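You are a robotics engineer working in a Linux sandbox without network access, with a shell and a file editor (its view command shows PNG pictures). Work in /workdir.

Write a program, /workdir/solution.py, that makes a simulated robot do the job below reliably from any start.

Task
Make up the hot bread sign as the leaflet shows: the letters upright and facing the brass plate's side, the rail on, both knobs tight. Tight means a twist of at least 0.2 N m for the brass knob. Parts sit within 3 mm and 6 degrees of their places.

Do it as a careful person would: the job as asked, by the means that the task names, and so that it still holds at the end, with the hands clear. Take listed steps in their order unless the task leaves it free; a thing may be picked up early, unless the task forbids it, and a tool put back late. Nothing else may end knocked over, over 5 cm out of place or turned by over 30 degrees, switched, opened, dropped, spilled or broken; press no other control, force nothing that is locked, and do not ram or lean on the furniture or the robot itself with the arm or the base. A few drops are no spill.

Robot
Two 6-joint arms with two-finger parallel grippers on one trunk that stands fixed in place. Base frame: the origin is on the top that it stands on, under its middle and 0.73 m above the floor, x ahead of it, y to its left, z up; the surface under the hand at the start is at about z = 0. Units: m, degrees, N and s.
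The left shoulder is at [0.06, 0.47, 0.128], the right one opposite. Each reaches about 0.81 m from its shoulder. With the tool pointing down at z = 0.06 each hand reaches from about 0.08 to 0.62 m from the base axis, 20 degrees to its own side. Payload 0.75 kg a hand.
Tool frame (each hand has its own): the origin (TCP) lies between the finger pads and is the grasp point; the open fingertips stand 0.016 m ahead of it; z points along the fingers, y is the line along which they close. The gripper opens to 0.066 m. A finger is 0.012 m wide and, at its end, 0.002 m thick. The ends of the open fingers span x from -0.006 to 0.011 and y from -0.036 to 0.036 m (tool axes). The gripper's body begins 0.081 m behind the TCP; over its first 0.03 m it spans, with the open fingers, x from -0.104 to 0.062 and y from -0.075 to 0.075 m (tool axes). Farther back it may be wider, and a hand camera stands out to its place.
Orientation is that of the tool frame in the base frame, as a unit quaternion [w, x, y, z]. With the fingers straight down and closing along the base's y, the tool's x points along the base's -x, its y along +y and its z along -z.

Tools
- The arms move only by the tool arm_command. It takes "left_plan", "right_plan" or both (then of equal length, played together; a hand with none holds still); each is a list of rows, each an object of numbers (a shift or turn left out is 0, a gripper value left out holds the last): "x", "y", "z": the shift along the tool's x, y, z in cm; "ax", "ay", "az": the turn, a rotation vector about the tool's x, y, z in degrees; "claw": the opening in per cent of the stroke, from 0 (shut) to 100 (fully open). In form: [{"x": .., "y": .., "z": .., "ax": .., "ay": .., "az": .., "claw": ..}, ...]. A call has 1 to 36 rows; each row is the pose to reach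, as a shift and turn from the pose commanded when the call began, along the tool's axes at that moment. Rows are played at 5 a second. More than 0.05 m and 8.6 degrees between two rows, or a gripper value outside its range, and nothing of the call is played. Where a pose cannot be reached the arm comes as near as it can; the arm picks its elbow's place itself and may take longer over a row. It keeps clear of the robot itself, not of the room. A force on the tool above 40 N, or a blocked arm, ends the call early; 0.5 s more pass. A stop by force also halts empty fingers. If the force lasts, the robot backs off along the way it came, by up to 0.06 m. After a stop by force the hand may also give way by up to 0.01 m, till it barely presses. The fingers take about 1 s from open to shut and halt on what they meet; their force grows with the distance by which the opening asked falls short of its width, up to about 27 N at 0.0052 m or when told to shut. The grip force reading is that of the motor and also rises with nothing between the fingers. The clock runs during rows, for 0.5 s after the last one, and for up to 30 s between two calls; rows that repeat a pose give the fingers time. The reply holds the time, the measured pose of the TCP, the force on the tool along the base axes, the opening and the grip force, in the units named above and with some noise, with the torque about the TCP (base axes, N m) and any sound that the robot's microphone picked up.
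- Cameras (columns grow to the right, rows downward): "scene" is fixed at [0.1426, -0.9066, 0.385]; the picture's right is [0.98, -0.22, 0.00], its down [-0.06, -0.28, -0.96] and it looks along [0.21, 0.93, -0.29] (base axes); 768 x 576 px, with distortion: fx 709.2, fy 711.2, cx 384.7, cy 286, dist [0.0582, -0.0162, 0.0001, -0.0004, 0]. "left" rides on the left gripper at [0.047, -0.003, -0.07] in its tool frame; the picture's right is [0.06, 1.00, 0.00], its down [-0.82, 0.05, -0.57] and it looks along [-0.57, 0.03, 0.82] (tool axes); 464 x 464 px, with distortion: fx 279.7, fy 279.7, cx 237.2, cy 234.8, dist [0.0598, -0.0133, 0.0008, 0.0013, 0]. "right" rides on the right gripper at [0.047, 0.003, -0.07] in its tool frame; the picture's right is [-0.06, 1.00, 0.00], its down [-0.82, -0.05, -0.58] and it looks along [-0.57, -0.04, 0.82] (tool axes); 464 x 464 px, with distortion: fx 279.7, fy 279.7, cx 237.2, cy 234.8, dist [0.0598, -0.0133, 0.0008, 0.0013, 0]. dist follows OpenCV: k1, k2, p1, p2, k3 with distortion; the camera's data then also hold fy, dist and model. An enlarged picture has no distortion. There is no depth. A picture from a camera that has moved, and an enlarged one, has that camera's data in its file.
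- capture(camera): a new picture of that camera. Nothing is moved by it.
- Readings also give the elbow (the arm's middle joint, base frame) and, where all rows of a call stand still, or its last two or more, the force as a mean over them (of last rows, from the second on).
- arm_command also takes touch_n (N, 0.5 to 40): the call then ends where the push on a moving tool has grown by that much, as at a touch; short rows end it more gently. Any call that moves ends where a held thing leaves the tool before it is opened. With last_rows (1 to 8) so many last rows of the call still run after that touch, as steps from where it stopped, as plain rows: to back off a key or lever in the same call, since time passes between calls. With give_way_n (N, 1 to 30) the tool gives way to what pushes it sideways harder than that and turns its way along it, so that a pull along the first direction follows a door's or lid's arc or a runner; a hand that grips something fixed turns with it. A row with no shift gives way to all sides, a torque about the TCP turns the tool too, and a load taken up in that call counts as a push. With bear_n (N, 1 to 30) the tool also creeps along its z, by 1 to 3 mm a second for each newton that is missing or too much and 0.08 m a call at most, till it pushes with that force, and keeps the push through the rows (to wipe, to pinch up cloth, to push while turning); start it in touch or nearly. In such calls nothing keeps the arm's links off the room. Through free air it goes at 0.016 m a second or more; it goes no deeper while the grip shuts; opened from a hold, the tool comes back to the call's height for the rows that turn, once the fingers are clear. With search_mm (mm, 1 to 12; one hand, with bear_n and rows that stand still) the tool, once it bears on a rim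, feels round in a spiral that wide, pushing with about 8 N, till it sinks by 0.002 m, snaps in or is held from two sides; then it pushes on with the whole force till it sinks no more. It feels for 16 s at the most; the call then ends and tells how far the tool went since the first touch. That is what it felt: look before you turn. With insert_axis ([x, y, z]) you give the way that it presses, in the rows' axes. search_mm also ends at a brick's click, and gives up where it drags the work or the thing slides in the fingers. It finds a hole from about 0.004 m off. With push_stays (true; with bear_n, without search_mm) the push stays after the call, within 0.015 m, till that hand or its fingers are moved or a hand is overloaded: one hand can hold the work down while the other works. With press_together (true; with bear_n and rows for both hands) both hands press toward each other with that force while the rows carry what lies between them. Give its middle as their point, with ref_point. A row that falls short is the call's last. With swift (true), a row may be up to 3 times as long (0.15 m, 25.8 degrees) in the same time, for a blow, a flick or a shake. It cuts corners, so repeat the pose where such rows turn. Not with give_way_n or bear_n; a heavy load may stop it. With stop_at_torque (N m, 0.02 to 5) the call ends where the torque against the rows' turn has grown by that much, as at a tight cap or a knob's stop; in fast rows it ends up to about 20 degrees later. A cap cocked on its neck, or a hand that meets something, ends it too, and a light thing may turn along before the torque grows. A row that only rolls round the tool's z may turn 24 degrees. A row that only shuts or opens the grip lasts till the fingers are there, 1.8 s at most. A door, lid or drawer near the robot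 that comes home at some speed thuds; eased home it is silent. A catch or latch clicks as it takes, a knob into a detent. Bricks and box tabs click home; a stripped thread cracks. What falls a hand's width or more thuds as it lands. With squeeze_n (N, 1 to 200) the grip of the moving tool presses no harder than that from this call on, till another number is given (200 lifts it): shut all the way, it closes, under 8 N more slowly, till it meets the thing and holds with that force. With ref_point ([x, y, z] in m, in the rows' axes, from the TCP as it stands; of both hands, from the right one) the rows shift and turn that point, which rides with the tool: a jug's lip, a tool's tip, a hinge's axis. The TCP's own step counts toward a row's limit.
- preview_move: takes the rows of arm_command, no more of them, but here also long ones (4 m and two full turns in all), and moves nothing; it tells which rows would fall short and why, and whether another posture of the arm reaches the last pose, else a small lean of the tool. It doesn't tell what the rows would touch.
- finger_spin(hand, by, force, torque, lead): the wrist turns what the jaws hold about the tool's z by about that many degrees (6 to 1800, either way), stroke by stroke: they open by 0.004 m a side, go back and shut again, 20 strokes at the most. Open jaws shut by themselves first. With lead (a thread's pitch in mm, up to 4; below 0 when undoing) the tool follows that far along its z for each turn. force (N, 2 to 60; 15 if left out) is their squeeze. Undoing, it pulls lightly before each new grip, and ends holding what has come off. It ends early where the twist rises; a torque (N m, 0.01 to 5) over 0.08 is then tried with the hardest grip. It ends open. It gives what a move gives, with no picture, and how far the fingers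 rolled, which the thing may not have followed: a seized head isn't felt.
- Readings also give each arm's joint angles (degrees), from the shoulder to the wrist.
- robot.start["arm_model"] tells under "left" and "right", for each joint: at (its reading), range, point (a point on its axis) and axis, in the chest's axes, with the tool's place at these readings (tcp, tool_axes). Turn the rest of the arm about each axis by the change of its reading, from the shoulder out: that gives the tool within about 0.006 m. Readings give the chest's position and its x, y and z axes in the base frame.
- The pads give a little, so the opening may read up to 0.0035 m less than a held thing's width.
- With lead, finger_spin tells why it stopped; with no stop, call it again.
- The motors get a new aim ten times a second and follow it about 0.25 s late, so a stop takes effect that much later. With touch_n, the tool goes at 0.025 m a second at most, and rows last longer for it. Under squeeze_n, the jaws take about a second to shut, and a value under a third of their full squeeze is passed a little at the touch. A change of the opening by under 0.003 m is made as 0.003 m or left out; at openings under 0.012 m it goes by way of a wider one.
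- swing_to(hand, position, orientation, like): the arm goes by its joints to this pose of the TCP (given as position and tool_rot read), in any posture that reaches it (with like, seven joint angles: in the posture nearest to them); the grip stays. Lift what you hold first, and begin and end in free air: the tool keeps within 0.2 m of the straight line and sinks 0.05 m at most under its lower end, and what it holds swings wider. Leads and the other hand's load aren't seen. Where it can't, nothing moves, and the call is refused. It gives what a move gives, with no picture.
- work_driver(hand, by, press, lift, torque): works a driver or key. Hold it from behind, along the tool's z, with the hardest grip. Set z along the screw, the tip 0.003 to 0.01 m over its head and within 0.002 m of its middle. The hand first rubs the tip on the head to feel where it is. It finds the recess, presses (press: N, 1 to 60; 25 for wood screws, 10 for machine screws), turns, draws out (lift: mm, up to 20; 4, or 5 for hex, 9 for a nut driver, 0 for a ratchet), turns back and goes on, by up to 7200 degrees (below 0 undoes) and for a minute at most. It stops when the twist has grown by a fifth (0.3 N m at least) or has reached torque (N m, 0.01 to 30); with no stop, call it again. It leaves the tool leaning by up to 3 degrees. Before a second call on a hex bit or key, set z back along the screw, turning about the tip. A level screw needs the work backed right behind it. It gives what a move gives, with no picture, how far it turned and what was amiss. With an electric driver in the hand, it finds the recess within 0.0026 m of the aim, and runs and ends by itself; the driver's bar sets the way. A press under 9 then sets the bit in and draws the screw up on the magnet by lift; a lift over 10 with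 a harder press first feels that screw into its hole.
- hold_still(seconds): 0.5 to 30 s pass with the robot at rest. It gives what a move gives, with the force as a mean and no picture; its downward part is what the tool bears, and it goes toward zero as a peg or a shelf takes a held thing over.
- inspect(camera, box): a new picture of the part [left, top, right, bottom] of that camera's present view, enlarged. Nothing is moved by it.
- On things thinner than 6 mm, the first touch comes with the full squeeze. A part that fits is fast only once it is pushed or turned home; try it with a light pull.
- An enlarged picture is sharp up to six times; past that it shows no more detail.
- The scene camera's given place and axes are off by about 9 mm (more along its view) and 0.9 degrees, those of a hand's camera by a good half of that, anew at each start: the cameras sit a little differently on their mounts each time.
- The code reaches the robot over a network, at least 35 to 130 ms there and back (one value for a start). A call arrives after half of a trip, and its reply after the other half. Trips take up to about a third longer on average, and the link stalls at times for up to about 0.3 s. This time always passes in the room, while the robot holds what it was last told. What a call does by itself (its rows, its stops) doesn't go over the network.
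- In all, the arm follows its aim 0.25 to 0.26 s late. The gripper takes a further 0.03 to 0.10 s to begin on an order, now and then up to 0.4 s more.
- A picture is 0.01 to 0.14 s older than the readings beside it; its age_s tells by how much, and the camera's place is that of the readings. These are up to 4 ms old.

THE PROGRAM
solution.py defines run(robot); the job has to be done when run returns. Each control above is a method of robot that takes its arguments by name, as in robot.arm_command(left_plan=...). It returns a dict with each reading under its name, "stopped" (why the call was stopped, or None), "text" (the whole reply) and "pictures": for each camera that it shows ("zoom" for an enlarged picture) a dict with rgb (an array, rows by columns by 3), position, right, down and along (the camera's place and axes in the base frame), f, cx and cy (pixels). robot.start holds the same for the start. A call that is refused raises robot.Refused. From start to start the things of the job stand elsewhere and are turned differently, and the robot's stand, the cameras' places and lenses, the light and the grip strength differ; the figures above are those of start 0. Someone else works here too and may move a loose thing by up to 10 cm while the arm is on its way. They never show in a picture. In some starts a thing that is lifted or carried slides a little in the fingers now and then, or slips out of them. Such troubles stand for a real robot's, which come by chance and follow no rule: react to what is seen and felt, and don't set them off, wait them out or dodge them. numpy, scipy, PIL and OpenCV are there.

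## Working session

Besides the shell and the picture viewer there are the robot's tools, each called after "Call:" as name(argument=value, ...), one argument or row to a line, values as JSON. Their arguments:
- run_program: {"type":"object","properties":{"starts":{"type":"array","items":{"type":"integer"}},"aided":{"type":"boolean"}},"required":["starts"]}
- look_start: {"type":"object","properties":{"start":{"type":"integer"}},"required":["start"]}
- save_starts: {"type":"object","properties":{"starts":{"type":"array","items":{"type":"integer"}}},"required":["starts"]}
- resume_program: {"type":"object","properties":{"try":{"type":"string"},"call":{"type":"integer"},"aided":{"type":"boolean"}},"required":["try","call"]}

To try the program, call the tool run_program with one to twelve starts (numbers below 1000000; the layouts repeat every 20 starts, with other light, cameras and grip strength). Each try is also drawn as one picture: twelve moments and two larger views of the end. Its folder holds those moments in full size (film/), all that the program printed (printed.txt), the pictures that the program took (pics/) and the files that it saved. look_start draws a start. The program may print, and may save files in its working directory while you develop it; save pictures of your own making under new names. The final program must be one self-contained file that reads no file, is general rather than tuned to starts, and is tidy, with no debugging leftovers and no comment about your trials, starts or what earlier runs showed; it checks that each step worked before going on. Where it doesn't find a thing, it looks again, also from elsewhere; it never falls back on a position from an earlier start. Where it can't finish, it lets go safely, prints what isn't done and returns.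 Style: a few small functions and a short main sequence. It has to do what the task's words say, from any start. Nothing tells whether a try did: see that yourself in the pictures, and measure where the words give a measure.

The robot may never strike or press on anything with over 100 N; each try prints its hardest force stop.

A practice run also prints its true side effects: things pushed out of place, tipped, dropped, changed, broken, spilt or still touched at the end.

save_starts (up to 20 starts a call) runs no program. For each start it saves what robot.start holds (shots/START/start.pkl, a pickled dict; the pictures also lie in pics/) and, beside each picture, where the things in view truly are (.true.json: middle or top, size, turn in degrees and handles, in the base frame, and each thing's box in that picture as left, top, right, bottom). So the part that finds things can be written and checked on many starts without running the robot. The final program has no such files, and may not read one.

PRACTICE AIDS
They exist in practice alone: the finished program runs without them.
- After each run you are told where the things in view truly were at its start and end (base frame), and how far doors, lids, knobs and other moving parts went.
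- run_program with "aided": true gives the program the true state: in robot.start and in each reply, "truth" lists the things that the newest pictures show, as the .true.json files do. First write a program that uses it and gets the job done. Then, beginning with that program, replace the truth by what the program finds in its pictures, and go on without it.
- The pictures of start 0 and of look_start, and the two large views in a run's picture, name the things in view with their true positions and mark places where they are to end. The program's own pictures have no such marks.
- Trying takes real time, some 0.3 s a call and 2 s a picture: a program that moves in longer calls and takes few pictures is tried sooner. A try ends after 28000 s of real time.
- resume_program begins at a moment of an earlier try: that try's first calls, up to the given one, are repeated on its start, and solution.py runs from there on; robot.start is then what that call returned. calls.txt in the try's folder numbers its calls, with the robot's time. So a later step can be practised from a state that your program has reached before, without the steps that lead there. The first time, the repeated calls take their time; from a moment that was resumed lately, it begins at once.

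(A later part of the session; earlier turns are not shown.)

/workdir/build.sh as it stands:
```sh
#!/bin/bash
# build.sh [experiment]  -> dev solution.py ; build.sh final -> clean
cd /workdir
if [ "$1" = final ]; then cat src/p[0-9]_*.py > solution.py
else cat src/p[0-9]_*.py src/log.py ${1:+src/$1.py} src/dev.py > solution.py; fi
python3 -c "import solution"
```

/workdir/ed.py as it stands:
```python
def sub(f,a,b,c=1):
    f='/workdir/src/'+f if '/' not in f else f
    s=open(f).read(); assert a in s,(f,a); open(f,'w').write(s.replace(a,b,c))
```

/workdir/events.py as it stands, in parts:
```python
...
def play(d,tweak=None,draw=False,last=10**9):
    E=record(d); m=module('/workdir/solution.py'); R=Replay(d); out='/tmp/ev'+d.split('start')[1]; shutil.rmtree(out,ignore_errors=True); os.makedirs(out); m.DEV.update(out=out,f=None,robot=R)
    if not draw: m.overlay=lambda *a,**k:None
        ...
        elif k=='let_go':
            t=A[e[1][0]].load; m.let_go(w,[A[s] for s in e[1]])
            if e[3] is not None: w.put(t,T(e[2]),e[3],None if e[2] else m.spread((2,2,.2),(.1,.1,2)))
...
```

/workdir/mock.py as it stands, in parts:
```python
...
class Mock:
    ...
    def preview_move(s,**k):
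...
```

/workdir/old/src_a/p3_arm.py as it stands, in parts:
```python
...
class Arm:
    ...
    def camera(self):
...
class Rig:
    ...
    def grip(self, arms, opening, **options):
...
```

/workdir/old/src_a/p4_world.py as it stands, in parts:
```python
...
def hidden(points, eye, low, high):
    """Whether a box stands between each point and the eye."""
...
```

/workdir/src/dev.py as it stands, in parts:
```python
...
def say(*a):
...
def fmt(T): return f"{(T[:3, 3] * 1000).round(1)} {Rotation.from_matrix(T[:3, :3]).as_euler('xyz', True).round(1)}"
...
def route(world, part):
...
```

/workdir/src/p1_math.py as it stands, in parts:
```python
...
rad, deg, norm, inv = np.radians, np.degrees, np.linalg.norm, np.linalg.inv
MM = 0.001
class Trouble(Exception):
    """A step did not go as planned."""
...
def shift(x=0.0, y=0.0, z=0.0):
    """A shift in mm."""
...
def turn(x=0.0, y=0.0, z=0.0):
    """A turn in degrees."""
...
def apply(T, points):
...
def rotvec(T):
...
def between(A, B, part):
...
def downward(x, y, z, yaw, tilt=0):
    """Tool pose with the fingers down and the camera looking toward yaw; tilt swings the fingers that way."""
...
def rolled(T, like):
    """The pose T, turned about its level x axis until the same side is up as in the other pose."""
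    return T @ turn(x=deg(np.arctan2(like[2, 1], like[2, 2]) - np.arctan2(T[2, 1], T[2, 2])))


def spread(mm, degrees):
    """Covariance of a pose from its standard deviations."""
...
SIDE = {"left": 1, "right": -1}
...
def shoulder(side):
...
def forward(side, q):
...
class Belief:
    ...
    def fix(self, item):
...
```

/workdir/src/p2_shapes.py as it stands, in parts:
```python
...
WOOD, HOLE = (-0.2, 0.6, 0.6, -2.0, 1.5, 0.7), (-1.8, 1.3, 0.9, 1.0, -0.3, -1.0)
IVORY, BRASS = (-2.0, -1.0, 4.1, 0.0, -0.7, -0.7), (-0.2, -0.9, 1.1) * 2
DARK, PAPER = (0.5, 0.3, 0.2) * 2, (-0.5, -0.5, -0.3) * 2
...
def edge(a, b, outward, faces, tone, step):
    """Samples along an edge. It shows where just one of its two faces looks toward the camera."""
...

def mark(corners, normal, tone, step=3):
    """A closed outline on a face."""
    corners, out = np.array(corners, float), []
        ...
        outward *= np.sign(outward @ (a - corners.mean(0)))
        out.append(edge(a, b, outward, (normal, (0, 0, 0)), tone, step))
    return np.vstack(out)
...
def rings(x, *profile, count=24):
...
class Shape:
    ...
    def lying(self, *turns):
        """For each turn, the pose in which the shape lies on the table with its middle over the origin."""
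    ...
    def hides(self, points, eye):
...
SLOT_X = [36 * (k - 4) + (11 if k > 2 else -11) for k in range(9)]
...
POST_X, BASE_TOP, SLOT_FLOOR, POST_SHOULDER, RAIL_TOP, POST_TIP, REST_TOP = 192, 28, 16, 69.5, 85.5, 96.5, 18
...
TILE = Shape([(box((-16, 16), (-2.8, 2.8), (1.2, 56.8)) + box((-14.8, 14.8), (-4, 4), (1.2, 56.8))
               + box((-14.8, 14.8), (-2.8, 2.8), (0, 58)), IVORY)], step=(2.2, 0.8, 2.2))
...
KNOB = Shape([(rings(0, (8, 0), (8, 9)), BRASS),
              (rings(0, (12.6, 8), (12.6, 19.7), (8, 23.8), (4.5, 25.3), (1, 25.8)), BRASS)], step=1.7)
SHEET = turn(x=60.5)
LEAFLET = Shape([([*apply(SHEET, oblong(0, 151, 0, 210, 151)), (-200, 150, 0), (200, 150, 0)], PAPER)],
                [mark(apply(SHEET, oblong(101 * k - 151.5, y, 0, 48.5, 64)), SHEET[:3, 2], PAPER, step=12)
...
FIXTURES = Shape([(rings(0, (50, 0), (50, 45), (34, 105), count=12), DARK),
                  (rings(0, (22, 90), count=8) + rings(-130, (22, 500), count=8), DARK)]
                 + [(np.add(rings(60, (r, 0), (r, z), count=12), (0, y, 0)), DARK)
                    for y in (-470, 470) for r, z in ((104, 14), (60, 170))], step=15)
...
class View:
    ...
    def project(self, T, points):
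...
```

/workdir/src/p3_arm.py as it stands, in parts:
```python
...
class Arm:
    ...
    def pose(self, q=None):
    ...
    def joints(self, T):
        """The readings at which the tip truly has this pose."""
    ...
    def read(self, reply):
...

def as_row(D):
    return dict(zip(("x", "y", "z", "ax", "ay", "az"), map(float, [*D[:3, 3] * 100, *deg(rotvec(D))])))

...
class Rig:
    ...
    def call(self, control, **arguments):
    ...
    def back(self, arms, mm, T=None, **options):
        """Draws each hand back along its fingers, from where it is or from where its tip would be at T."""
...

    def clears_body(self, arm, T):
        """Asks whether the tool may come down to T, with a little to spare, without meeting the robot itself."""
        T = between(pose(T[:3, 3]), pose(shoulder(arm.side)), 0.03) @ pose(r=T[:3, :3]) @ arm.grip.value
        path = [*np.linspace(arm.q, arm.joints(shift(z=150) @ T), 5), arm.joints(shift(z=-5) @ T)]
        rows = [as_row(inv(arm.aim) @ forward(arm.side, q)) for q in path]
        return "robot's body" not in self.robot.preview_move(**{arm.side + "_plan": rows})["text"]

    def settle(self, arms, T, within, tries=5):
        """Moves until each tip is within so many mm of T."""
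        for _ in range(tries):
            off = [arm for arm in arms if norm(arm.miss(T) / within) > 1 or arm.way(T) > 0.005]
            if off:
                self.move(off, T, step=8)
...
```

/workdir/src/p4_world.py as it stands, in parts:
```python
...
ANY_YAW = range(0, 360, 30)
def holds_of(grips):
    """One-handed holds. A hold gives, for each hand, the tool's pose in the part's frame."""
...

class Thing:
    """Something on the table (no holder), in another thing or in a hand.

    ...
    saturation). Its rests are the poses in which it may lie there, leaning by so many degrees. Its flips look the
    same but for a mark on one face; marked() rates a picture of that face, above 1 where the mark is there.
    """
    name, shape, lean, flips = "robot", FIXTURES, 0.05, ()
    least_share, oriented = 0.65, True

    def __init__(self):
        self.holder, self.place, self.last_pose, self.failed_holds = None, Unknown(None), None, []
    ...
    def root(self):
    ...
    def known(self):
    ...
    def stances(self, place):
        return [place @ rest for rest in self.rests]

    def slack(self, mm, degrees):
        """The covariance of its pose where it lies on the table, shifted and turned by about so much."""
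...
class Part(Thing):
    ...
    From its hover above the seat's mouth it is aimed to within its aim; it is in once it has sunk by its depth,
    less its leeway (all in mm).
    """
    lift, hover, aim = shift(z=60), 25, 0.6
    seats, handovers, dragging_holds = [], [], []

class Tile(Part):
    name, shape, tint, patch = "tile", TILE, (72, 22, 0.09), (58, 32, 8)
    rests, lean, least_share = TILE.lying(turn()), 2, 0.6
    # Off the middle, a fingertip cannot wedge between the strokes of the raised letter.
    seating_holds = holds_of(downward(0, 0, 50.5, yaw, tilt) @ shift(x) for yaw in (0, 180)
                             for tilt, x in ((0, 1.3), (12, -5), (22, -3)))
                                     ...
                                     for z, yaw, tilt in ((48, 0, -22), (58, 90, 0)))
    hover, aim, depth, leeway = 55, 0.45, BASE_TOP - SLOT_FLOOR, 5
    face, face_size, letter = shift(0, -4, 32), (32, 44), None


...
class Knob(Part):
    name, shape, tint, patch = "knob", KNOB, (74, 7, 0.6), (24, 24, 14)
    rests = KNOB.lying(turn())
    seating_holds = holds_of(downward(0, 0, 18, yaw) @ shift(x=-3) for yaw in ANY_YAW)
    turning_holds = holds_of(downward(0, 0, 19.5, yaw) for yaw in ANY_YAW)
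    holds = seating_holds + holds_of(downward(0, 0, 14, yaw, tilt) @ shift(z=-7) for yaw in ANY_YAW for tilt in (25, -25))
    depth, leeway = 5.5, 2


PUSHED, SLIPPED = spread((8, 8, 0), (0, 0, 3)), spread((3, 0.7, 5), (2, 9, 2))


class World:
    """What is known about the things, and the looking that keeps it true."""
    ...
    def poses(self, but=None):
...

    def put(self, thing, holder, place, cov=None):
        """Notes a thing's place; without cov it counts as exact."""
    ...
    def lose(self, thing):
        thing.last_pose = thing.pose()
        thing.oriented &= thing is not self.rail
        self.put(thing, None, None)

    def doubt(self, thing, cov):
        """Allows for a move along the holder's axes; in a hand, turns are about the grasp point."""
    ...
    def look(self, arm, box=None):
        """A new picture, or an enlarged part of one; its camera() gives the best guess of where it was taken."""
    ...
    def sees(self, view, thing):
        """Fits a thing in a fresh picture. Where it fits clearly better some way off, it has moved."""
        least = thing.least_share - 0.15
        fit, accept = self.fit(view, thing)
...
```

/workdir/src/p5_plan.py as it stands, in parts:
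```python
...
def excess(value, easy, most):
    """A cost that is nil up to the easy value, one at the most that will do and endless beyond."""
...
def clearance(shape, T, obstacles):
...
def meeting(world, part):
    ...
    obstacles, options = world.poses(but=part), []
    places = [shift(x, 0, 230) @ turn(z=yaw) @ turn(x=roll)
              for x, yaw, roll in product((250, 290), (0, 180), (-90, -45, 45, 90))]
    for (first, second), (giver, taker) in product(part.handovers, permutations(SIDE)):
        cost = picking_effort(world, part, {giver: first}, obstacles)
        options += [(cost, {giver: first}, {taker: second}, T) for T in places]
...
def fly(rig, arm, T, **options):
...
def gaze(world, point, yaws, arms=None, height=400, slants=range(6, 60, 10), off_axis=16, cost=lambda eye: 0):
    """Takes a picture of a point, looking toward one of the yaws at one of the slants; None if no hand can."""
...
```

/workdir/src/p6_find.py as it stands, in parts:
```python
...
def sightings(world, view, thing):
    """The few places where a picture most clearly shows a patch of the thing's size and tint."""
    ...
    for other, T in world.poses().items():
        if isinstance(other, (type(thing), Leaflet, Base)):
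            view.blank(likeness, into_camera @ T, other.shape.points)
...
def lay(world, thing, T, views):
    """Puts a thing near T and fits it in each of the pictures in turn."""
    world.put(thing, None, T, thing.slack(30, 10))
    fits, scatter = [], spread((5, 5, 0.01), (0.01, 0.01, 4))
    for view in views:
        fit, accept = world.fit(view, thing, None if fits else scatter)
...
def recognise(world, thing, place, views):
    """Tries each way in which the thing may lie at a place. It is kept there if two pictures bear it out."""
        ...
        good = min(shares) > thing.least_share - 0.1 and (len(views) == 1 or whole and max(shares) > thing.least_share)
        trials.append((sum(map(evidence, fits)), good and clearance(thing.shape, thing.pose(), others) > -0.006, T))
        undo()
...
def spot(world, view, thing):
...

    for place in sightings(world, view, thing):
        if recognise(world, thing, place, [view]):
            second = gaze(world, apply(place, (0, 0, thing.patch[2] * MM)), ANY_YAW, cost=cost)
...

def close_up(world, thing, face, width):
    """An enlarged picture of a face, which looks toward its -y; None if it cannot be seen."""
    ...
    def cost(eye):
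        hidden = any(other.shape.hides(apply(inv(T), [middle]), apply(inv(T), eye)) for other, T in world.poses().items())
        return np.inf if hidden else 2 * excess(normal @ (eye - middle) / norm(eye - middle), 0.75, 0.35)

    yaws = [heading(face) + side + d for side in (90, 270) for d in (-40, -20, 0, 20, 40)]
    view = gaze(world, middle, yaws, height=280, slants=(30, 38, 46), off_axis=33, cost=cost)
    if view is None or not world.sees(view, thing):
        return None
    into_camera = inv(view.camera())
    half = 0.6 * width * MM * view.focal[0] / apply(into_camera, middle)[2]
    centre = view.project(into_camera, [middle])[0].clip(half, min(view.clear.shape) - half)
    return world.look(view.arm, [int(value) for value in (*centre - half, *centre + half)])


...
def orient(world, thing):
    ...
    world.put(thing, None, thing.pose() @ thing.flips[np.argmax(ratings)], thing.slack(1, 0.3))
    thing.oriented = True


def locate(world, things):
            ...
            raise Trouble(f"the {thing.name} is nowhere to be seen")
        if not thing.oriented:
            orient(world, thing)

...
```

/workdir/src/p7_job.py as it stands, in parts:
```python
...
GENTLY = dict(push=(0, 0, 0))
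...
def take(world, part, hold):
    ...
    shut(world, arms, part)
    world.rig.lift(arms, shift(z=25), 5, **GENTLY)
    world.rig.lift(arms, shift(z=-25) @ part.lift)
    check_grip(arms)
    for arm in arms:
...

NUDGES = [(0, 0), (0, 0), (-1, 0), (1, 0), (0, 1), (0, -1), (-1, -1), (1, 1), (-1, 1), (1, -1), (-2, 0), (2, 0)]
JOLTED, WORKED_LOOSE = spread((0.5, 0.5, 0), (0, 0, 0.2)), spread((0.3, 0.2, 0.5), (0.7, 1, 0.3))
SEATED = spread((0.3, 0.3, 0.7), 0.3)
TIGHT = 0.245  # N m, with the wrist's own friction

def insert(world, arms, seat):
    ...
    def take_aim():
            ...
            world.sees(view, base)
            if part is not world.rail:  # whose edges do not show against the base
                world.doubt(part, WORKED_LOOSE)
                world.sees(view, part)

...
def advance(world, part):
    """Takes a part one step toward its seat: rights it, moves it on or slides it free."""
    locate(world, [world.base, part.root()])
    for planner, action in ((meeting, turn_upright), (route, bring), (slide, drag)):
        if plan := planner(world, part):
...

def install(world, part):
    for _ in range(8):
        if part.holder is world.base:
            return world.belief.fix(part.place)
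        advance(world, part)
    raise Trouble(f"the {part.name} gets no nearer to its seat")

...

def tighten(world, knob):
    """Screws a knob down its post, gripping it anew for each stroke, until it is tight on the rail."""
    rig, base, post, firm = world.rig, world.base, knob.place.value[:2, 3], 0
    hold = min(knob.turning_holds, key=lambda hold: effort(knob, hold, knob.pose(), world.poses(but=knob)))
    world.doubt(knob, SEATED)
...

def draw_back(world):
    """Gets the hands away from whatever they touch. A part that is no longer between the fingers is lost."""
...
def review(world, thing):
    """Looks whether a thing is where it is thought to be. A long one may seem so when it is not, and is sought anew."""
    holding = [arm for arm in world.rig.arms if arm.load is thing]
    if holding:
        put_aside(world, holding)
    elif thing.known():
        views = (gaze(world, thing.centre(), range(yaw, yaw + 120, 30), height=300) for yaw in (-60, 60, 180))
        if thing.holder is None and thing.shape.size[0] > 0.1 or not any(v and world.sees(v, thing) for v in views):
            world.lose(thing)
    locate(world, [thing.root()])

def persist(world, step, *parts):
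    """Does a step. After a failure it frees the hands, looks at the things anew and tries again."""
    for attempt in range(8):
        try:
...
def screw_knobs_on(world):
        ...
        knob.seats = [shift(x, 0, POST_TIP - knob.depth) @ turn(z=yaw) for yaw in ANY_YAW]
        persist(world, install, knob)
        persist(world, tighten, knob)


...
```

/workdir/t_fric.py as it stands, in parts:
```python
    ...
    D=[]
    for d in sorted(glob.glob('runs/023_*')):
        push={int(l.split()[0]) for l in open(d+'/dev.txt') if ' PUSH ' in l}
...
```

```bash
cd /workdir && export OMP_NUM_THREADS=1 OPENBLAS_NUM_THREADS=1; cat > /tmp/e1.py <<'E'
import sys; sys.path.insert(0,'/workdir')
from ed import sub
sub('p1_math.py','''    """The pose T, turned about its level x axis until the same side is up as in the other pose."""
    return T @ turn(x=deg(np.arctan2(like[2, 1], like[2, 2]) - np.arctan2(T[2, 1], T[2, 2])))
''','''    """The pose T, turned about a level axis until the same side is up as in the other pose."""
    axis = np.cross(like[2, :3], T[2, :3])
    return T @ pose(r=axis / (norm(axis) + 1e-9) * np.arctan2(norm(axis), like[2, :3] @ T[2, :3]))
''')
sub('p2_shapes.py','(-0.2, -0.9, 1.1) * 2','(-0.3, -1.35, 1.8, 0.0, -1.0, 0.0)')
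sub('p2_shapes.py','''def mark(corners, normal, tone, step=3):
    """A closed outline on a face."""''','''def mark(corners, normal, tone, step=3, rim=False):
    """A closed outline on a face. A rim shows only where the wall below it does."""''')
sub('p2_shapes.py','''        out.append(edge(a, b, outward, (normal, (0, 0, 0)), tone, step))''','''        out.append(edge(a, b, outward, (6 * outward - normal if rim else normal, (0, 0, 0)), tone, step))''')
sub('p2_shapes.py','''(4.5, 25.3), (1, 25.8)), BRASS)], step=1.7)''','''(4.5, 25.3), (1, 25.8)), BRASS)],
             [mark(rings(0, (12.05, 20.1)), (0, 0, 1), DARK, 1.7, rim=True), mark(rings(0, (3.3, 0)), (0, 0, -1), DARK)],
             step=1.7)''')
sub('p3_arm.py','''arm.joints(shift(z=150) @ T), 5), arm.joints(shift(z=-5) @ T)]''','''arm.joints(T @ shift(z=-150) @ arm.grip.value), 5),
                arm.joints(shift(z=-5) @ T @ arm.grip.value)]''')
sub('p3_arm.py',''' @ pose(r=T[:3, :3]) @ arm.grip.value
''',''' @ pose(r=T[:3, :3])
''')
sub('p3_arm.py','''"robot's body" not in''','''"fall short" not in''')

sub('p4_world.py','''class Thing:
''','''def pinches(z, sides, yaws, beyond):
    """Grips from these sides of a small part, with the fingertips so many mm beyond the point z on its axis."""
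    return [shift(z=z) @ side @ downward(0, 0, -beyond, yaw) @ shift(-3.7, 0, -16) for side in sides for yaw in yaws]


class Thing:
''')
sub('p4_world.py','''    same but for a mark on one face; marked() rates a picture of that face, above 1 where the mark is there.
    """
    name, shape, lean, flips = "robot", FIXTURES, 0.05, ()
    least_share, oriented = 0.65, True
''','''    same but for a mark on one face; marked() rates a picture of that face, above 1 where the mark is there.
    A small part that has gone astray may also lie in one of its tumbles, askew or on top of something.
    """
    name, shape, lean, flips, tumbles = "robot", FIXTURES, 0.05, [], []
    least_share, oriented, astray = 0.65, True, False
''')
sub('p4_world.py','''        return [place @ rest for rest in self.rests]
''','''        return [place @ rest for rest in self.rests + (self.tumbles if self.astray else [])]
''')
sub('p4_world.py','''    less its leeway (all in mm).
    """
    lift, hover, aim = shift(z=60), 25, 0.6
''','''    less its leeway (all in mm). A touch on the way may shift it in the fingers by its looseness.
    """
    lift, hover, aim, looseness = shift(z=60), 25, 0.6, None
''')
sub('p4_world.py','''    rests, lean, least_share = TILE.lying(turn()), 2, 0.6
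''','''    rests, lean, least_share = TILE.lying(turn()), 2, 0.6
    tumbles = TILE.lying(turn(y=90) @ turn(z=90), turn(y=90), turn(z=45), turn(z=90), turn(z=135))
''')
sub('p4_world.py','''    hover, aim, depth, leeway = 55, 0.45, BASE_TOP - SLOT_FLOOR, 5
    face, face_size, letter = shift(0, -4, 32), (32, 44), None
''','''    handovers = list(product(pinches(22, [turn(x=90), turn(x=-90)], (90, 270), 2)
                             + pinches(18, [turn(y=90), turn(y=-90), turn(y=180)], (0, 180), 2),
                             [downward(0, 0, 50.5, yaw) @ shift(1.3) for yaw in (0, 180)]))
    hover, aim, depth, leeway = 55, 0.45, BASE_TOP - SLOT_FLOOR, 5
    looseness = spread((0.3, 0.2, 0.5), (0.7, 1, 0.3))
    flips = [over @ turn(z=yaw) for over in (turn(), shift(z=58) @ turn(x=180)) for yaw in (0, 180)]
    face, face_size, letter = shift(0, -4, 32), (32, 44), None

    def marked(self, rgb):
        return letter_likeness(rgb, self.letter) / 0.7
''')
sub('p4_world.py','''    rests = KNOB.lying(turn())
''','''    rests, least_share = KNOB.lying(turn()), 0.72
    tumbles = KNOB.lying(*(turn(z=yaw) @ turn(x=roll) for roll, step in ((75, 45), (155, 90)) for yaw in range(0, 360, step)))
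''')
sub('p4_world.py','''    holds = seating_holds + holds_of(downward(0, 0, 14, yaw, tilt) @ shift(z=-7) for yaw in ANY_YAW for tilt in (25, -25))
    depth, leeway = 5.5, 2
''','''    holds = seating_holds + holds_of(downward(0, 0, 14, yaw, tilt) @ shift(z=-7)
                                     for tilt, step in ((25, 30), (-20, 15), (-36, 10)) for yaw in range(0, 360, step))
    handovers = list(product(pinches(14, [turn(x=roll) for roll in (-90, -150, 180)], (90, 270), 5),
                             pinches(14, [turn()], (0, 180), 5)))
    depth, leeway, looseness = 5.5, 2, spread((0.3, 0.2, 0.5), (0.7, 3, 0.3))
''')
sub('p4_world.py','''spread((3, 0.7, 5), (2, 9, 2))
''','''spread((3, 0.7, 5), (2, 9, 2))
ASKEW = spread((0, 0, 15), 15)
''')
sub('p4_world.py','''        thing.last_pose = thing.pose()
        thing.oriented &= thing is not self.rail
''','''        thing.last_pose, thing.astray = thing.pose(), bool(thing.tumbles)
        thing.oriented &= thing is self.base or not thing.flips
''')
sub('p5_plan.py','''    places = [shift(x, 0, 230) @ turn(z=yaw) @ turn(x=roll)
              for x, yaw, roll in product((250, 290), (0, 180), (-90, -45, 45, 90))]
    for (first, second), (giver, taker) in product(part.handovers, permutations(SIDE)):
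''','''    places = [shift(x, 0, 235) @ turn(x=roll) @ turn(z=yaw)
              for x, roll, yaw in product((250, 290), (-90, -45, 45, 90), range(0, 360, 90 if part.tumbles else 180))]
    for (first, second), (giver, taker) in product(part.handovers * int(part.pose()[2, 2] < 0.8), permutations(SIDE)):
''')
sub('p6_find.py','''        if isinstance(other, (type(thing), Leaflet, Base)):''','''        if isinstance(other, (type(thing), Leaflet)) or other is world.base and not thing.astray:''')
sub('p6_find.py','''    world.put(thing, None, T, thing.slack(30, 10))
    fits, scatter = [], spread((5, 5, 0.01), (0.01, 0.01, 4))
''','''    world.put(thing, None, T, thing.slack(30, 10) + ASKEW * thing.astray)
    fits, scatter = [], spread((max(5, 30 * thing.shape.size[0]), 5, 5 if thing.astray else 0.01), (0.01, 0.01, 4))
''')
sub('p6_find.py','''good and clearance(thing.shape, thing.pose(), others) > -0.006, T))''','''good and (thing.astray or clearance(thing.shape, thing.pose(), others) > -0.006), T))''')
sub('p6_find.py','''    for place in sightings(world, view, thing):
        if recognise(world, thing, place, [view]):''','''    for place in [thing.last_pose] * thing.astray + sightings(world, view, thing):
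        if recognise(world, thing, place, [view]):''')
sub('p6_find.py','''def close_up(world, thing, face, width):''','''def enlarged(world, view, point, width):
    """A new picture of so many mm round a point in the view."""
    into_camera, most = inv(view.camera()), min(view.clear.shape)
    half = min(most, width * MM * view.focal[0] / apply(into_camera, point)[2]) / 2
    centre = view.project(into_camera, [point])[0].clip(half, most - half)
    return world.look(view.arm, [int(value) for value in (*centre - half, *centre + half)])


def examine(world, part):
    """Looks closely from three sides at how a small part has come to lie."""
    centre, views = part.centre(), []
    for yaw in (-60, 60, 180):
        view = gaze(world, centre, range(yaw, yaw + 90, 30), height=280, slants=(20, 30, 40), off_axis=28,
                    cost=lambda eye: 5 * world.hidden(centre, eye, but=part))
        if view:
            world.sees(view, world.base)
            views.append(enlarged(world, view, centre, 170))
    long_axis = part.pose()[:3, 0 if abs(part.pose()[2, 2]) > 0.9 else 2]
    place = pose((*centre[:2], max(0, centre[2] - part.shape.middle[2])), (0, 0, np.arctan2(long_axis[1], long_axis[0])))
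    world.lose(part)
    if not recognise(world, part, place, views) or not part.known():
        raise Trouble(f"cannot tell how the {part.name} lies")
    part.astray = False


def close_up(world, thing, face, width):''')
sub('p6_find.py','''        hidden = any(other.shape.hides(apply(inv(T), [middle]), apply(inv(T), eye)) for other, T in world.poses().items())
        return np.inf if hidden else 2 * excess(normal @ (eye - middle) / norm(eye - middle), 0.75, 0.35)
''','''        facing = normal @ (eye - middle) / norm(eye - middle)
        return np.inf if world.hidden(middle, eye) else 2 * excess(facing, 0.75, 0.35)
''')
sub('p6_find.py','''    if view is None or not world.sees(view, thing):
        return None
    into_camera = inv(view.camera())
    half = 0.6 * width * MM * view.focal[0] / apply(into_camera, middle)[2]
    centre = view.project(into_camera, [middle])[0].clip(half, min(view.clear.shape) - half)
    return world.look(view.arm, [int(value) for value in (*centre - half, *centre + half)])
''','''    return enlarged(world, view, middle, 1.2 * width) if view and world.sees(view, thing) else None
''')
sub('p6_find.py','''    thing.oriented = True
''','''    thing.oriented = ratings.count(max(ratings)) == 1
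''')
sub('p6_find.py','''        if not thing.oriented:
''','''        if thing.astray:
            examine(world, thing)
        if not thing.oriented:
''')
sub('p4_world.py','''    def put(self, thing''','''    def hidden(self, point, eye, but=None):
        return any(thing.shape.hides(apply(inv(T), [point]), apply(inv(T), eye)) for thing, T in self.poses(but).items())

    def put(self, thing''')

sub('p7_job.py','''    world.rig.lift(arms, shift(z=25), 5, **GENTLY)
    world.rig.lift(arms, shift(z=-25) @ part.lift)
''','''    if isinstance(part, Knob):  # which may lie right under an arm's shoulder
        world.rig.back(arms, 70, **GENTLY)
    else:
        world.rig.lift(arms, shift(z=25), 5, **GENTLY)
        world.rig.lift(arms, shift(z=-25) @ part.lift)
''')
sub('p7_job.py','< 0.004\n','< 0.003\n')
sub('p7_job.py','''NUDGES = [(0, 0), (0, 0), (-1, 0), (1, 0), (0, 1), (0, -1), (-1, -1), (1, 1), (-1, 1), (1, -1), (-2, 0), (2, 0)]
JOLTED, WORKED_LOOSE = spread((0.5, 0.5, 0), (0, 0, 0.2)), spread((0.3, 0.2, 0.5), (0.7, 1, 0.3))
SEATED = spread((0.3, 0.3, 0.7), 0.3)
''','''NUDGES = [(s * x, s * y) for x, y in ((0, 0), (1.4, 0), (0, 1.2), (1.4, 1.2), (1.4, -1.2), (2.8, 0)) for s in (-1, 1)]
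JOLTED, SEATED = spread((0.5, 0.5, 0), (0, 0, 0.2)), spread((0.3, 0.3, 0.7), 0.3)
''')
sub('p7_job.py','''            if part is not world.rail:  # whose edges do not show against the base
                world.doubt(part, WORKED_LOOSE)
''','''            if part.looseness is not None:
                world.doubt(part, part.looseness)
''')
sub('p7_job.py','''    locate(world, [world.base, part.root()])
    for planner''','''    for planner''')
sub('p7_job.py','''def install(world, part):
    for _ in range(8):
        if part.holder is world.base:
            return world.belief.fix(part.place)
        advance(world, part)
''','''def sits_in(world, part, seat):
    off = inv(world.base.pose() @ seat) @ part.pose()
    return norm(off[:2, 3]) < 3 * MM and -9 < off[2, 3] / MM < part.leeway and norm(rotvec(off)) < rad(20)


def install(world, part):
    for _ in range(8):
        locate(world, [world.base, part.root()])
        for seat in part.seats:
            if sits_in(world, part, seat):
                sunk = min(0, (inv(world.base.pose() @ seat) @ part.pose())[2, 3])
                return world.put(part, world.base, seat @ pose((0, 0, sunk)))
        advance(world, part)
''')
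sub('p7_job.py','''    """Looks whether a thing is where it is thought to be. A long one may seem so when it is not, and is sought anew."""
    holding = [arm for arm in world.rig.arms if arm.load is thing]
    if holding:
        put_aside(world, holding)
    elif thing.known():
        views = (gaze(world, thing.centre(), range(yaw, yaw + 120, 30), height=300) for yaw in (-60, 60, 180))
        if thing.holder is None and thing.shape.size[0] > 0.1 or not any(v and world.sees(v, thing) for v in views):
            world.lose(thing)
''','''    """Seeks a thing anew, unless it is still seen to sit in another one."""
    holding = [arm for arm in world.rig.arms if arm.load is thing]
    if holding:
        put_aside(world, holding)
    views = (gaze(world, thing.centre(), range(yaw, yaw + 120, 30), height=300) for yaw in (-60, 60, 180))
    if thing.known() and not (thing.holder and any(view and world.sees(view, thing) for view in views)):
        world.lose(thing)
''')
sub('p7_job.py','''    rig, base, post, firm = world.rig, world.base, knob.place.value[:2, 3], 0
''','''    install(world, knob)
    rig, base, post, firm = world.rig, world.base, knob.place.value[:2, 3], 0
''')
sub('p7_job.py','''def tighten(world, knob):
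    """Screws a knob down its post, gripping''','''def fasten(world, knob):
    """Sets a knob on its post and screws it down, gripping''')
sub('p7_job.py','''        persist(world, install, knob)
        persist(world, tighten, knob)
''','''        persist(world, fasten, knob)
''')
sub('p4_world.py','least = thing.least_share - 0.15','least = min(0.5, thing.least_share - 0.15)')
sub('/workdir/events.py',"""t=A[e[1][0]].load; m.let_go(w,[A[s] for s in e[1]])""","""t=A[e[1][0]].load; t and m.let_go(w,[A[s] for s in e[1]])""")
sub('/workdir/events.py',"LAST={","LAST={'023_115':696,'023_123':750,'023_125':690,'023_122':405,")
E
python /tmp/e1.py; ./build.sh; cat mock.py; python - <<'E'
from util import *
import collections,re
K=collections.Counter()
for d in sorted(glob.glob('runs/023_*')):
    for n,c,kw,r in load(d):
        if c=='preview_move': K[d[-3:],re.sub(r'short by.*','',r['text'])[-60:]]+=1
for k in K.items(): print(k)
E
```

```text
"""kinematic stand-in: perfect arms, blank pictures; vision is replaced by the truth"""
import sys,glob,json,os,pickle,time
from replay import *
def layout(n):
    seen={}
    L=[]
    for f in glob.glob(f'shots/{n}/pics/*.true.json'):
        j=json.load(open(f)); L+=j if isinstance(j,list) else j.get('things',[])
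    if not os.path.exists('/tmp/truth.pkl'):
        pickle.dump({d:[t for e in load(d) for t in e[3].get('truth',[])] for d in glob.glob('runs/016_*')},open('/tmp/truth.pkl','wb'))
    for d,ts in pickle.load(open('/tmp/truth.pkl','rb')).items():
        if int(d.split('start')[1])%20==n: L+=ts
    for t in L: seen[t['name'],round(t['centre'][0],2),round(t['centre'][1],2)]=t
    return lambda name: sorted([t for k,t in seen.items() if k[0]==name],key=lambda t:-t['centre'][1])
class Mock:
    replay=True; tight=lambda s:0
    class Refused(Exception): pass
    def __init__(s,m):
        s.m=m; s.T={k:m.downward(300,400*v,250,0) for k,v in m.SIDE.items()}; s.w=dict(left=.066,right=.066); s.n=0; s.t=0; s.start=s.reply(); s.hook=lambda side:None; s.shut=lambda side:0; s.rolled=0
    def reply(s):
        r=dict(stopped=None,t=s.t)
        for k,T in s.T.items():
            x,y,z,w=s.m.Rotation.from_matrix(T[:3,:3]).as_quat()
            r.update({k+'_position':T[:3,3].tolist(),k+'_tool_rot':[w,x,y,z],k+'_width':s.w[k],k+'_force':[0,0,0],k+'_wrist_torque':[0,0,.35*s.tight()]})
        return r
    def preview_move(s,**k):
        m=s.m; [(a,rows)]=k.items(); a=a[:-5]; r=rows[-1]; T=s.T[a]@m.pose([r.get(c,0)/100 for c in 'xyz'],m.rad([r.get('a'+c,0) for c in 'xyz']))
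        C=m.apply(T,[(0,.035,-.11),(0,-.035,-.11)]); bad=(m.norm((C-m.shoulder(a))[:,:2],axis=1)<.16-.33*(C[:,2]-.11))&(C[:,2]<.22)
        return dict(text="robot's body"*int(bad.any()))
    def swing_to(s,**k): s.n+=1; return s.reply()
    def arm_command(s,**k):
        m=s.m; s.n+=1; T0=dict(s.T); n=max(len(k.get(a+'_plan',[])) for a in s.T); assert 0<n<=36; s.t+=.6+.2*n
        for i in range(n):
            for a in s.T:
                if a+'_plan' in k:
                    r=k[a+'_plan'][i]; json.dumps(r); s.rolled+=list(r)==['az'] and r['az']>0
                    s.T[a]=T0[a]@m.pose([r.get(c,0)/100 for c in 'xyz'],m.rad([r.get('a'+c,0) for c in 'xyz']))
                    if 'claw' in r: s.w[a]=r['claw']*.00066 or s.shut(a)
                    s.hook(a)
        return s.reply()
    def capture(s,camera,name=None):
        s.n+=1; m=s.m; C=s.T[camera]@m.pose((.047,0,-.07),np.array([[0,1,0],[-.82,0,-.572],[-.572,0,.82]]).T)
        return dict(pictures={name or camera:dict(rgb=np.full((464,464,3),128,np.uint8),position=C[:3,3],right=C[:3,0],down=C[:3,1],along=C[:3,2],f=280,cx=232,cy=232)})
    def inspect(s,camera,box): json.dumps(box); return s.capture(camera,'zoom')
def truth(m,n):
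    g=layout(n); P=lambda t,z=None:m.pose((*t['centre'][:2],t['foot_top_z'][0] if z is None else z))@m.turn(z=t['yaw'])
    t=g('sign rail')[0]
    T={'base':[P(g('sign base')[0])],'rail':[P(t,t['centre'][2])@m.turn(x=-t['tilt'])@m.shift(z=-8)],'rail rest':[P(t) for t in g('rail rest')],'leaflet':[P(t)@m.shift(y=-96) for t in g('leaflet')],
      'knob':[P(t) for t in g('brass knob')],'letter rack':[P(g(k)[0])@m.shift(0,30,-6) for k in('letter q tile','letter p tile')]}
    if os.path.exists('found.pkl'):
        for k,v in pickle.load(open('found.pkl','rb')).get(n,{}).items():
            if len(v)>len(T[k]): T[k]=v
    if n==14: T['rail']=[m.shift(11)@T['rail'][0]]
    return T
def simulate(n,change=None):
    m=module('solution.py'); R=Mock(m); T=truth(m,n); W=[]; out=f'/tmp/mock{n}'; shutil.rmtree(out,ignore_errors=True); os.makedirs(out); m.DEV.update(out=out)
    if change: change(m,T)
    m.Arm.lead=lambda s,q:np.zeros(6); init=m.World.__init__
    def winit(s,r): init(s,r); W.append(s)
    m.World.__init__=winit; m.World.sees=lambda *a,**k:True
    def spot(w,view,th):
        if T[th.name]: w.put(th,None,T[th.name].pop(0),m.spread(1,1)); th.oriented=not th.flips
    m.spot=spot; _orient=m.orient
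    def orient(w,th):
        P=th.pose(); type(th).marked=lambda s,rgb:2; _orient(w,th); w.put(th,None,P,m.spread(1,1))
    m.orient=orient; _cu=m.close_up
    def cu(w,th,*a):
        v=_cu(w,th,*a); m.say('closeup',th.name,v and m.fmt(v.arm.pose())); return v
    m.close_up=cu; it=iter('EQATNFUPROEÃ'*9)
    m.read_letter=lambda *a:next(it)
    worst={}
    def hook(side):
        if not W: return
        w=W[0]; arm=w.rig.arms[side=='right']; q=m.inverse(side,R.T[side])
        if (q<m.LIMITS[0]-.12).any() or (q>m.LIMITS[1]+.07).any(): worst['LIMIT']=(m.deg(q).round(),R.n)
        obs={t:P for t,P in w.poses().items() if not isinstance(t.holder,m.Arm)}
        o=m.Thing(); os_='left' if side=='right' else 'right'; o.name='other hand'; o.shape=m.hand_shape(round(R.w[os_],3)); obs[o]=R.T[os_]
        for t,P in obs.items():
            for nm,sh,Q in [('hand',m.hand_shape(round(R.w[side],3)),R.T[side])]+([('load',arm.load.shape,R.T[side]@arm.grip.value)] if arm.load else []):
                c=m.clearance(sh,Q,{t:P})*1000
                if c<(12 if t.name in('leaflet','robot') or t is o and nm=='hand' else -1.5) and c<worst.get(nm+'-'+t.name,(99,))[0] and not(nm=='load' and t.name in('base','letter rack')): worst[nm+'-'+t.name]=(round(c),R.n)
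    R.hook=hook; R.tight=lambda:all(k.place.value[2,3]<.088 for k in W[0].knobs if k.holder is W[0].base) if W else 0
    def shut(side):
        arm=W[0].rig.arms[side=='right']; p=min(W[0].poses(),key=lambda t:m.norm(t.pose()-arm.tip())); return m.span(p,m.inv(arm.grip.value))
    R.shut=shut; t=time.time(); m.run(R); return f"{n} calls {R.n} t {R.t:.0f} cpu {time.time()-t:.0f} {worst}"
if __name__=='__main__':
    import multiprocessing as mp
    cv2.setNumThreads(1)
    for r in mp.Pool(2).imap(simulate,[int(a) for a in sys.argv[1:]] or range(20)): print(r)
(('110', 'every row is in reach'), 16)
(('113', 'every row is in reach'), 7)
(('113', 'row 5, 6 (row 5: joint 6 at its end (1 is at the shoulder); '), 1)
(('114', 'every row is in reach'), 9)
(('115', 'every row is in reach'), 13)
(('115', "l short: row 6 (row 6: the arm would meet the robot's body; "), 18)
(('119', 'every row is in reach'), 14)
(('119', 'row 5, 6 (row 5: joint 6 at its end (1 is at the shoulder); '), 2)
(('121', 'every row is in reach'), 6)
(('121', 'row 5, 6 (row 5: joint 6 at its end (1 is at the shoulder); '), 1)
(('121', "l short: row 6 (row 6: the arm would meet the robot's body; "), 11)
(('122', "l short: row 6 (row 6: the arm would meet the robot's body; "), 165)
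(('122', 'row 5, 6 (row 5: joint 6 at its end (1 is at the shoulder); '), 7)
(('123', 'every row is in reach'), 7)
(('124', 'every row is in reach'), 4)
(('126', "l short: row 6 (row 6: the arm would meet the robot's body; "), 5)
(('126', 'every row is in reach'), 20)
(('126', 'row 5, 6 (row 5: joint 6 at its end (1 is at the shoulder); '), 1)
(('127', 'every row is in reach'), 7)
```

```bash
cd /workdir && export OMP_NUM_THREADS=1 OPENBLAS_NUM_THREADS=1; python - <<'E'
from ed import sub
s=open('src/p3_arm.py').read()
a=s.index('    def clears_body'); b=s.index('    def settle')
s=s[:a]+'''    def clears_body(self, arm, T):
        """Asks whether the tool may go in to T, with a little to spare, without meeting the robot itself."""
        T = between(pose(T[:3, 3]), pose(shoulder(arm.side)), 0.03) @ shift(z=-5) @ pose(r=T[:3, :3])
        before, there = (arm.joints(T @ shift(z=z) @ arm.grip.value) for z in (-150, 0))
        rows, last = [], np.zeros(3)
        for q in (*np.linspace(arm.q, before, 5), there):
            D = inv(arm.aim) @ forward(arm.side, q)
            last = min(rotvec(D), rotvec(D) * (1 - 2 * np.pi / (norm(rotvec(D)) + 1e-9)), key=lambda r: norm(r - last))
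            rows.append(as_row(D, last))
        return "fall short" not in self.robot.preview_move(**{arm.side + "_plan": rows})["text"]

'''+s[b:]
open('src/p3_arm.py','w').write(s)
sub('p3_arm.py','''def as_row(D):
    return dict(zip(("x", "y", "z", "ax", "ay", "az"), map(float, [*D[:3, 3] * 100, *deg(rotvec(D))])))''','''def as_row(D, r=None):
    r = rotvec(D) if r is None else r
    return dict(zip(("x", "y", "z", "ax", "ay", "az"), map(float, [*D[:3, 3] * 100, *deg(r)])))''')
sub('/workdir/mock.py','''"robot's body"*''','''"fall short"*''')
E
cat > src/e17.py <<'E'


def run(robot):
    world = World(robot); rig = world.rig
    rng = np.random.default_rng(int(robot.start['pictures']['left']['rgb'].sum() % 100000))
    persist(world, survey)
    parts = [world.tiles[k] for k in rng.permutation(12)[:2]]; parts.insert(1, world.knobs[0]); parts.append(world.knobs[1])
    for k, part in enumerate(parts):
        x = POST_X * np.sign(world.base.pose()[1, 0]) * np.sign(part.centre()[1])
        part.seats = [shift(SLOT_X[3 + k], 0, SLOT_FLOOR)] if part.name == 'tile' else [shift(x, 0, POST_TIP - part.depth) @ turn(z=yaw) for yaw in ANY_YAW]
        try:
            hold, goal, stops = route(world, part); start = part.pose()
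            arms = take(world, part, hold)
            T = between(start, goal, rng.uniform(.25, 1)); T[:3, :3] = start[:3, :3]
            fly(rig, arms[0], T)
            say('DROP', part.name, fmt(part.pose()))
            let_go(world, arms); world.lose(part); rig.call(robot.hold_still, seconds=3)
            persist(world, install, part)
            print(part.name, 'recovered')
        except Trouble as e: print(part.name, 'FAILED', e)
    stand_down(world)
E
sed -i 's/for attempt in range(8):/for attempt in range(ATTEMPTS):/' src/p7_job.py; python - <<'E'
from ed import sub
sub('p7_job.py','''def draw_back(world):''','''ATTEMPTS = 8


def draw_back(world):''')
E
echo "ATTEMPTS = 2" >> src/e17.py; ./build.sh; time python events.py 'runs/023_start11[034],runs/023_start12[56]' 2>&1 | tail -40
```

```text
base      n36 miss0 wide0 cnt483 sh 0.81 0.91 0.96 mm 1.7 6.5 16.5 114:25 125:25
base+kR   n12 miss0 wide0 cnt173 sh 0.86 0.86 0.91 mm 0.4 2.2 2.3 113:710 113:711
base+kR_  n10 miss0 wide0 cnt170 sh 0.8 0.84 0.89 mm 0.3 0.4 0.5 110:770 126:792
base+r    n13 miss0 wide0 cnt140 sh 0.8 0.81 1.0 mm 0.2 0.5 0.8 113:462 113:464
base+r_   n7 miss1 wide0 cnt138 sh 0.0 0.45 0.98 mm 0.2 0.3 0.3 110:475 110:508
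base+t    n6 miss0 wide1 cnt162 sh 0.81 0.82 0.88 mm 0.6 2.8 4.7 125:297 125:440
base+t_   n214 miss0 wide4 cnt296 sh 0.56 0.79 0.88 mm 0.3 0.9 3.6 125:543 125:592
knob      n6 miss0 wide0 cnt62 sh 0.84 0.92 1.0 mm 1.4 2.1 2.5 113:699 110:525
knobH     n6 miss0 wide0 cnt46 sh 0.93 0.94 0.97 mm 0.3 0.4 0.5 113:711 113:493
knobH_    n16 miss0 wide2 cnt46 sh 0.93 0.94 0.98 mm 0.2 0.8 1.6 113:706 110:770
knobS     n31 miss0 wide2 cnt74 sh 0.78 0.86 0.92 mm 0.5 1.8 2.3 113:881 113:515
knobS_    n55 miss0 wide0 cnt78 sh 0.78 0.81 0.91 mm 1.3 2.9 3.9 110:711 110:731
knob_     n6 miss0 wide0 cnt74 sh 0.68 0.74 0.82 mm 1.2 1.6 1.8 110:527 113:701
rack      n59 miss1 wide1 cnt323 sh 0.54 0.62 0.93 mm 0.8 1.5 5.1 114:337 114:457
rack_     n42 miss0 wide0 cnt228 sh 0.53 0.87 0.92 mm 0.5 0.8 1.2 114:439 125:583
rail      n12 miss1 wide1 cnt252 sh 0.77 0.77 0.91 mm 0.8 1.3 2.2 110:487 113:447
railH     n10 miss0 wide0 cnt124 sh 0.7 0.73 0.92 mm 0.6 1.4 1.7 113:459 110:459
railH_    n1 miss0 wide0 cnt113 sh 1.0 1.0 1.0 mm 0.1 0.1 0.1 110:475
railS_    n6 miss0 wide2 cnt196 sh 0.69 0.7 0.75 mm 1.1 2.2 2.4 110:520 113:475
rail_     n8 miss0 wide0 cnt182 sh 0.81 0.82 0.92 mm 1.0 1.3 1.6 113:451 126:533
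tile      n23 miss0 wide0 cnt98 sh 0.75 0.85 0.92 mm 1.2 2.0 2.2 113:315 110:97
tileH     n24 miss0 wide0 cnt71 sh 0.65 0.85 0.95 mm 0.7 0.9 1.2 125:588 110:135
tileH_    n218 miss0 wide14 cnt71 sh 0.72 0.87 0.96 mm 0.2 0.9 3.3 113:192 125:415
tileS     n7 miss0 wide5 cnt66 sh 0.64 0.75 0.85 mm 1.3 1.4 1.4 114:367 114:417
tileS_    n41 miss0 wide2 cnt64 sh 0.8 0.86 0.98 mm 0.6 0.8 3.2 125:689 125:577
tile_     n46 miss0 wide0 cnt98 sh 0.88 0.9 0.97 mm 0.9 1.7 9.1 110:99 110:151
home tile 41 [ 0.2  -0.34  0.3 ] [0.48 0.55 1.07] [1.5  2.74 3.55]
home rail 6 [0.39 0.08 0.39] [0.29 0.51 0.21] [0.47 0.79 0.38]
home knob 6 [ 0.45  0.21 -0.43] [1.21 0.16 0.85] [2.49 0.28 1.18]
real	1m20.114s
user	2m24.658s
sys	0m1.609s
```

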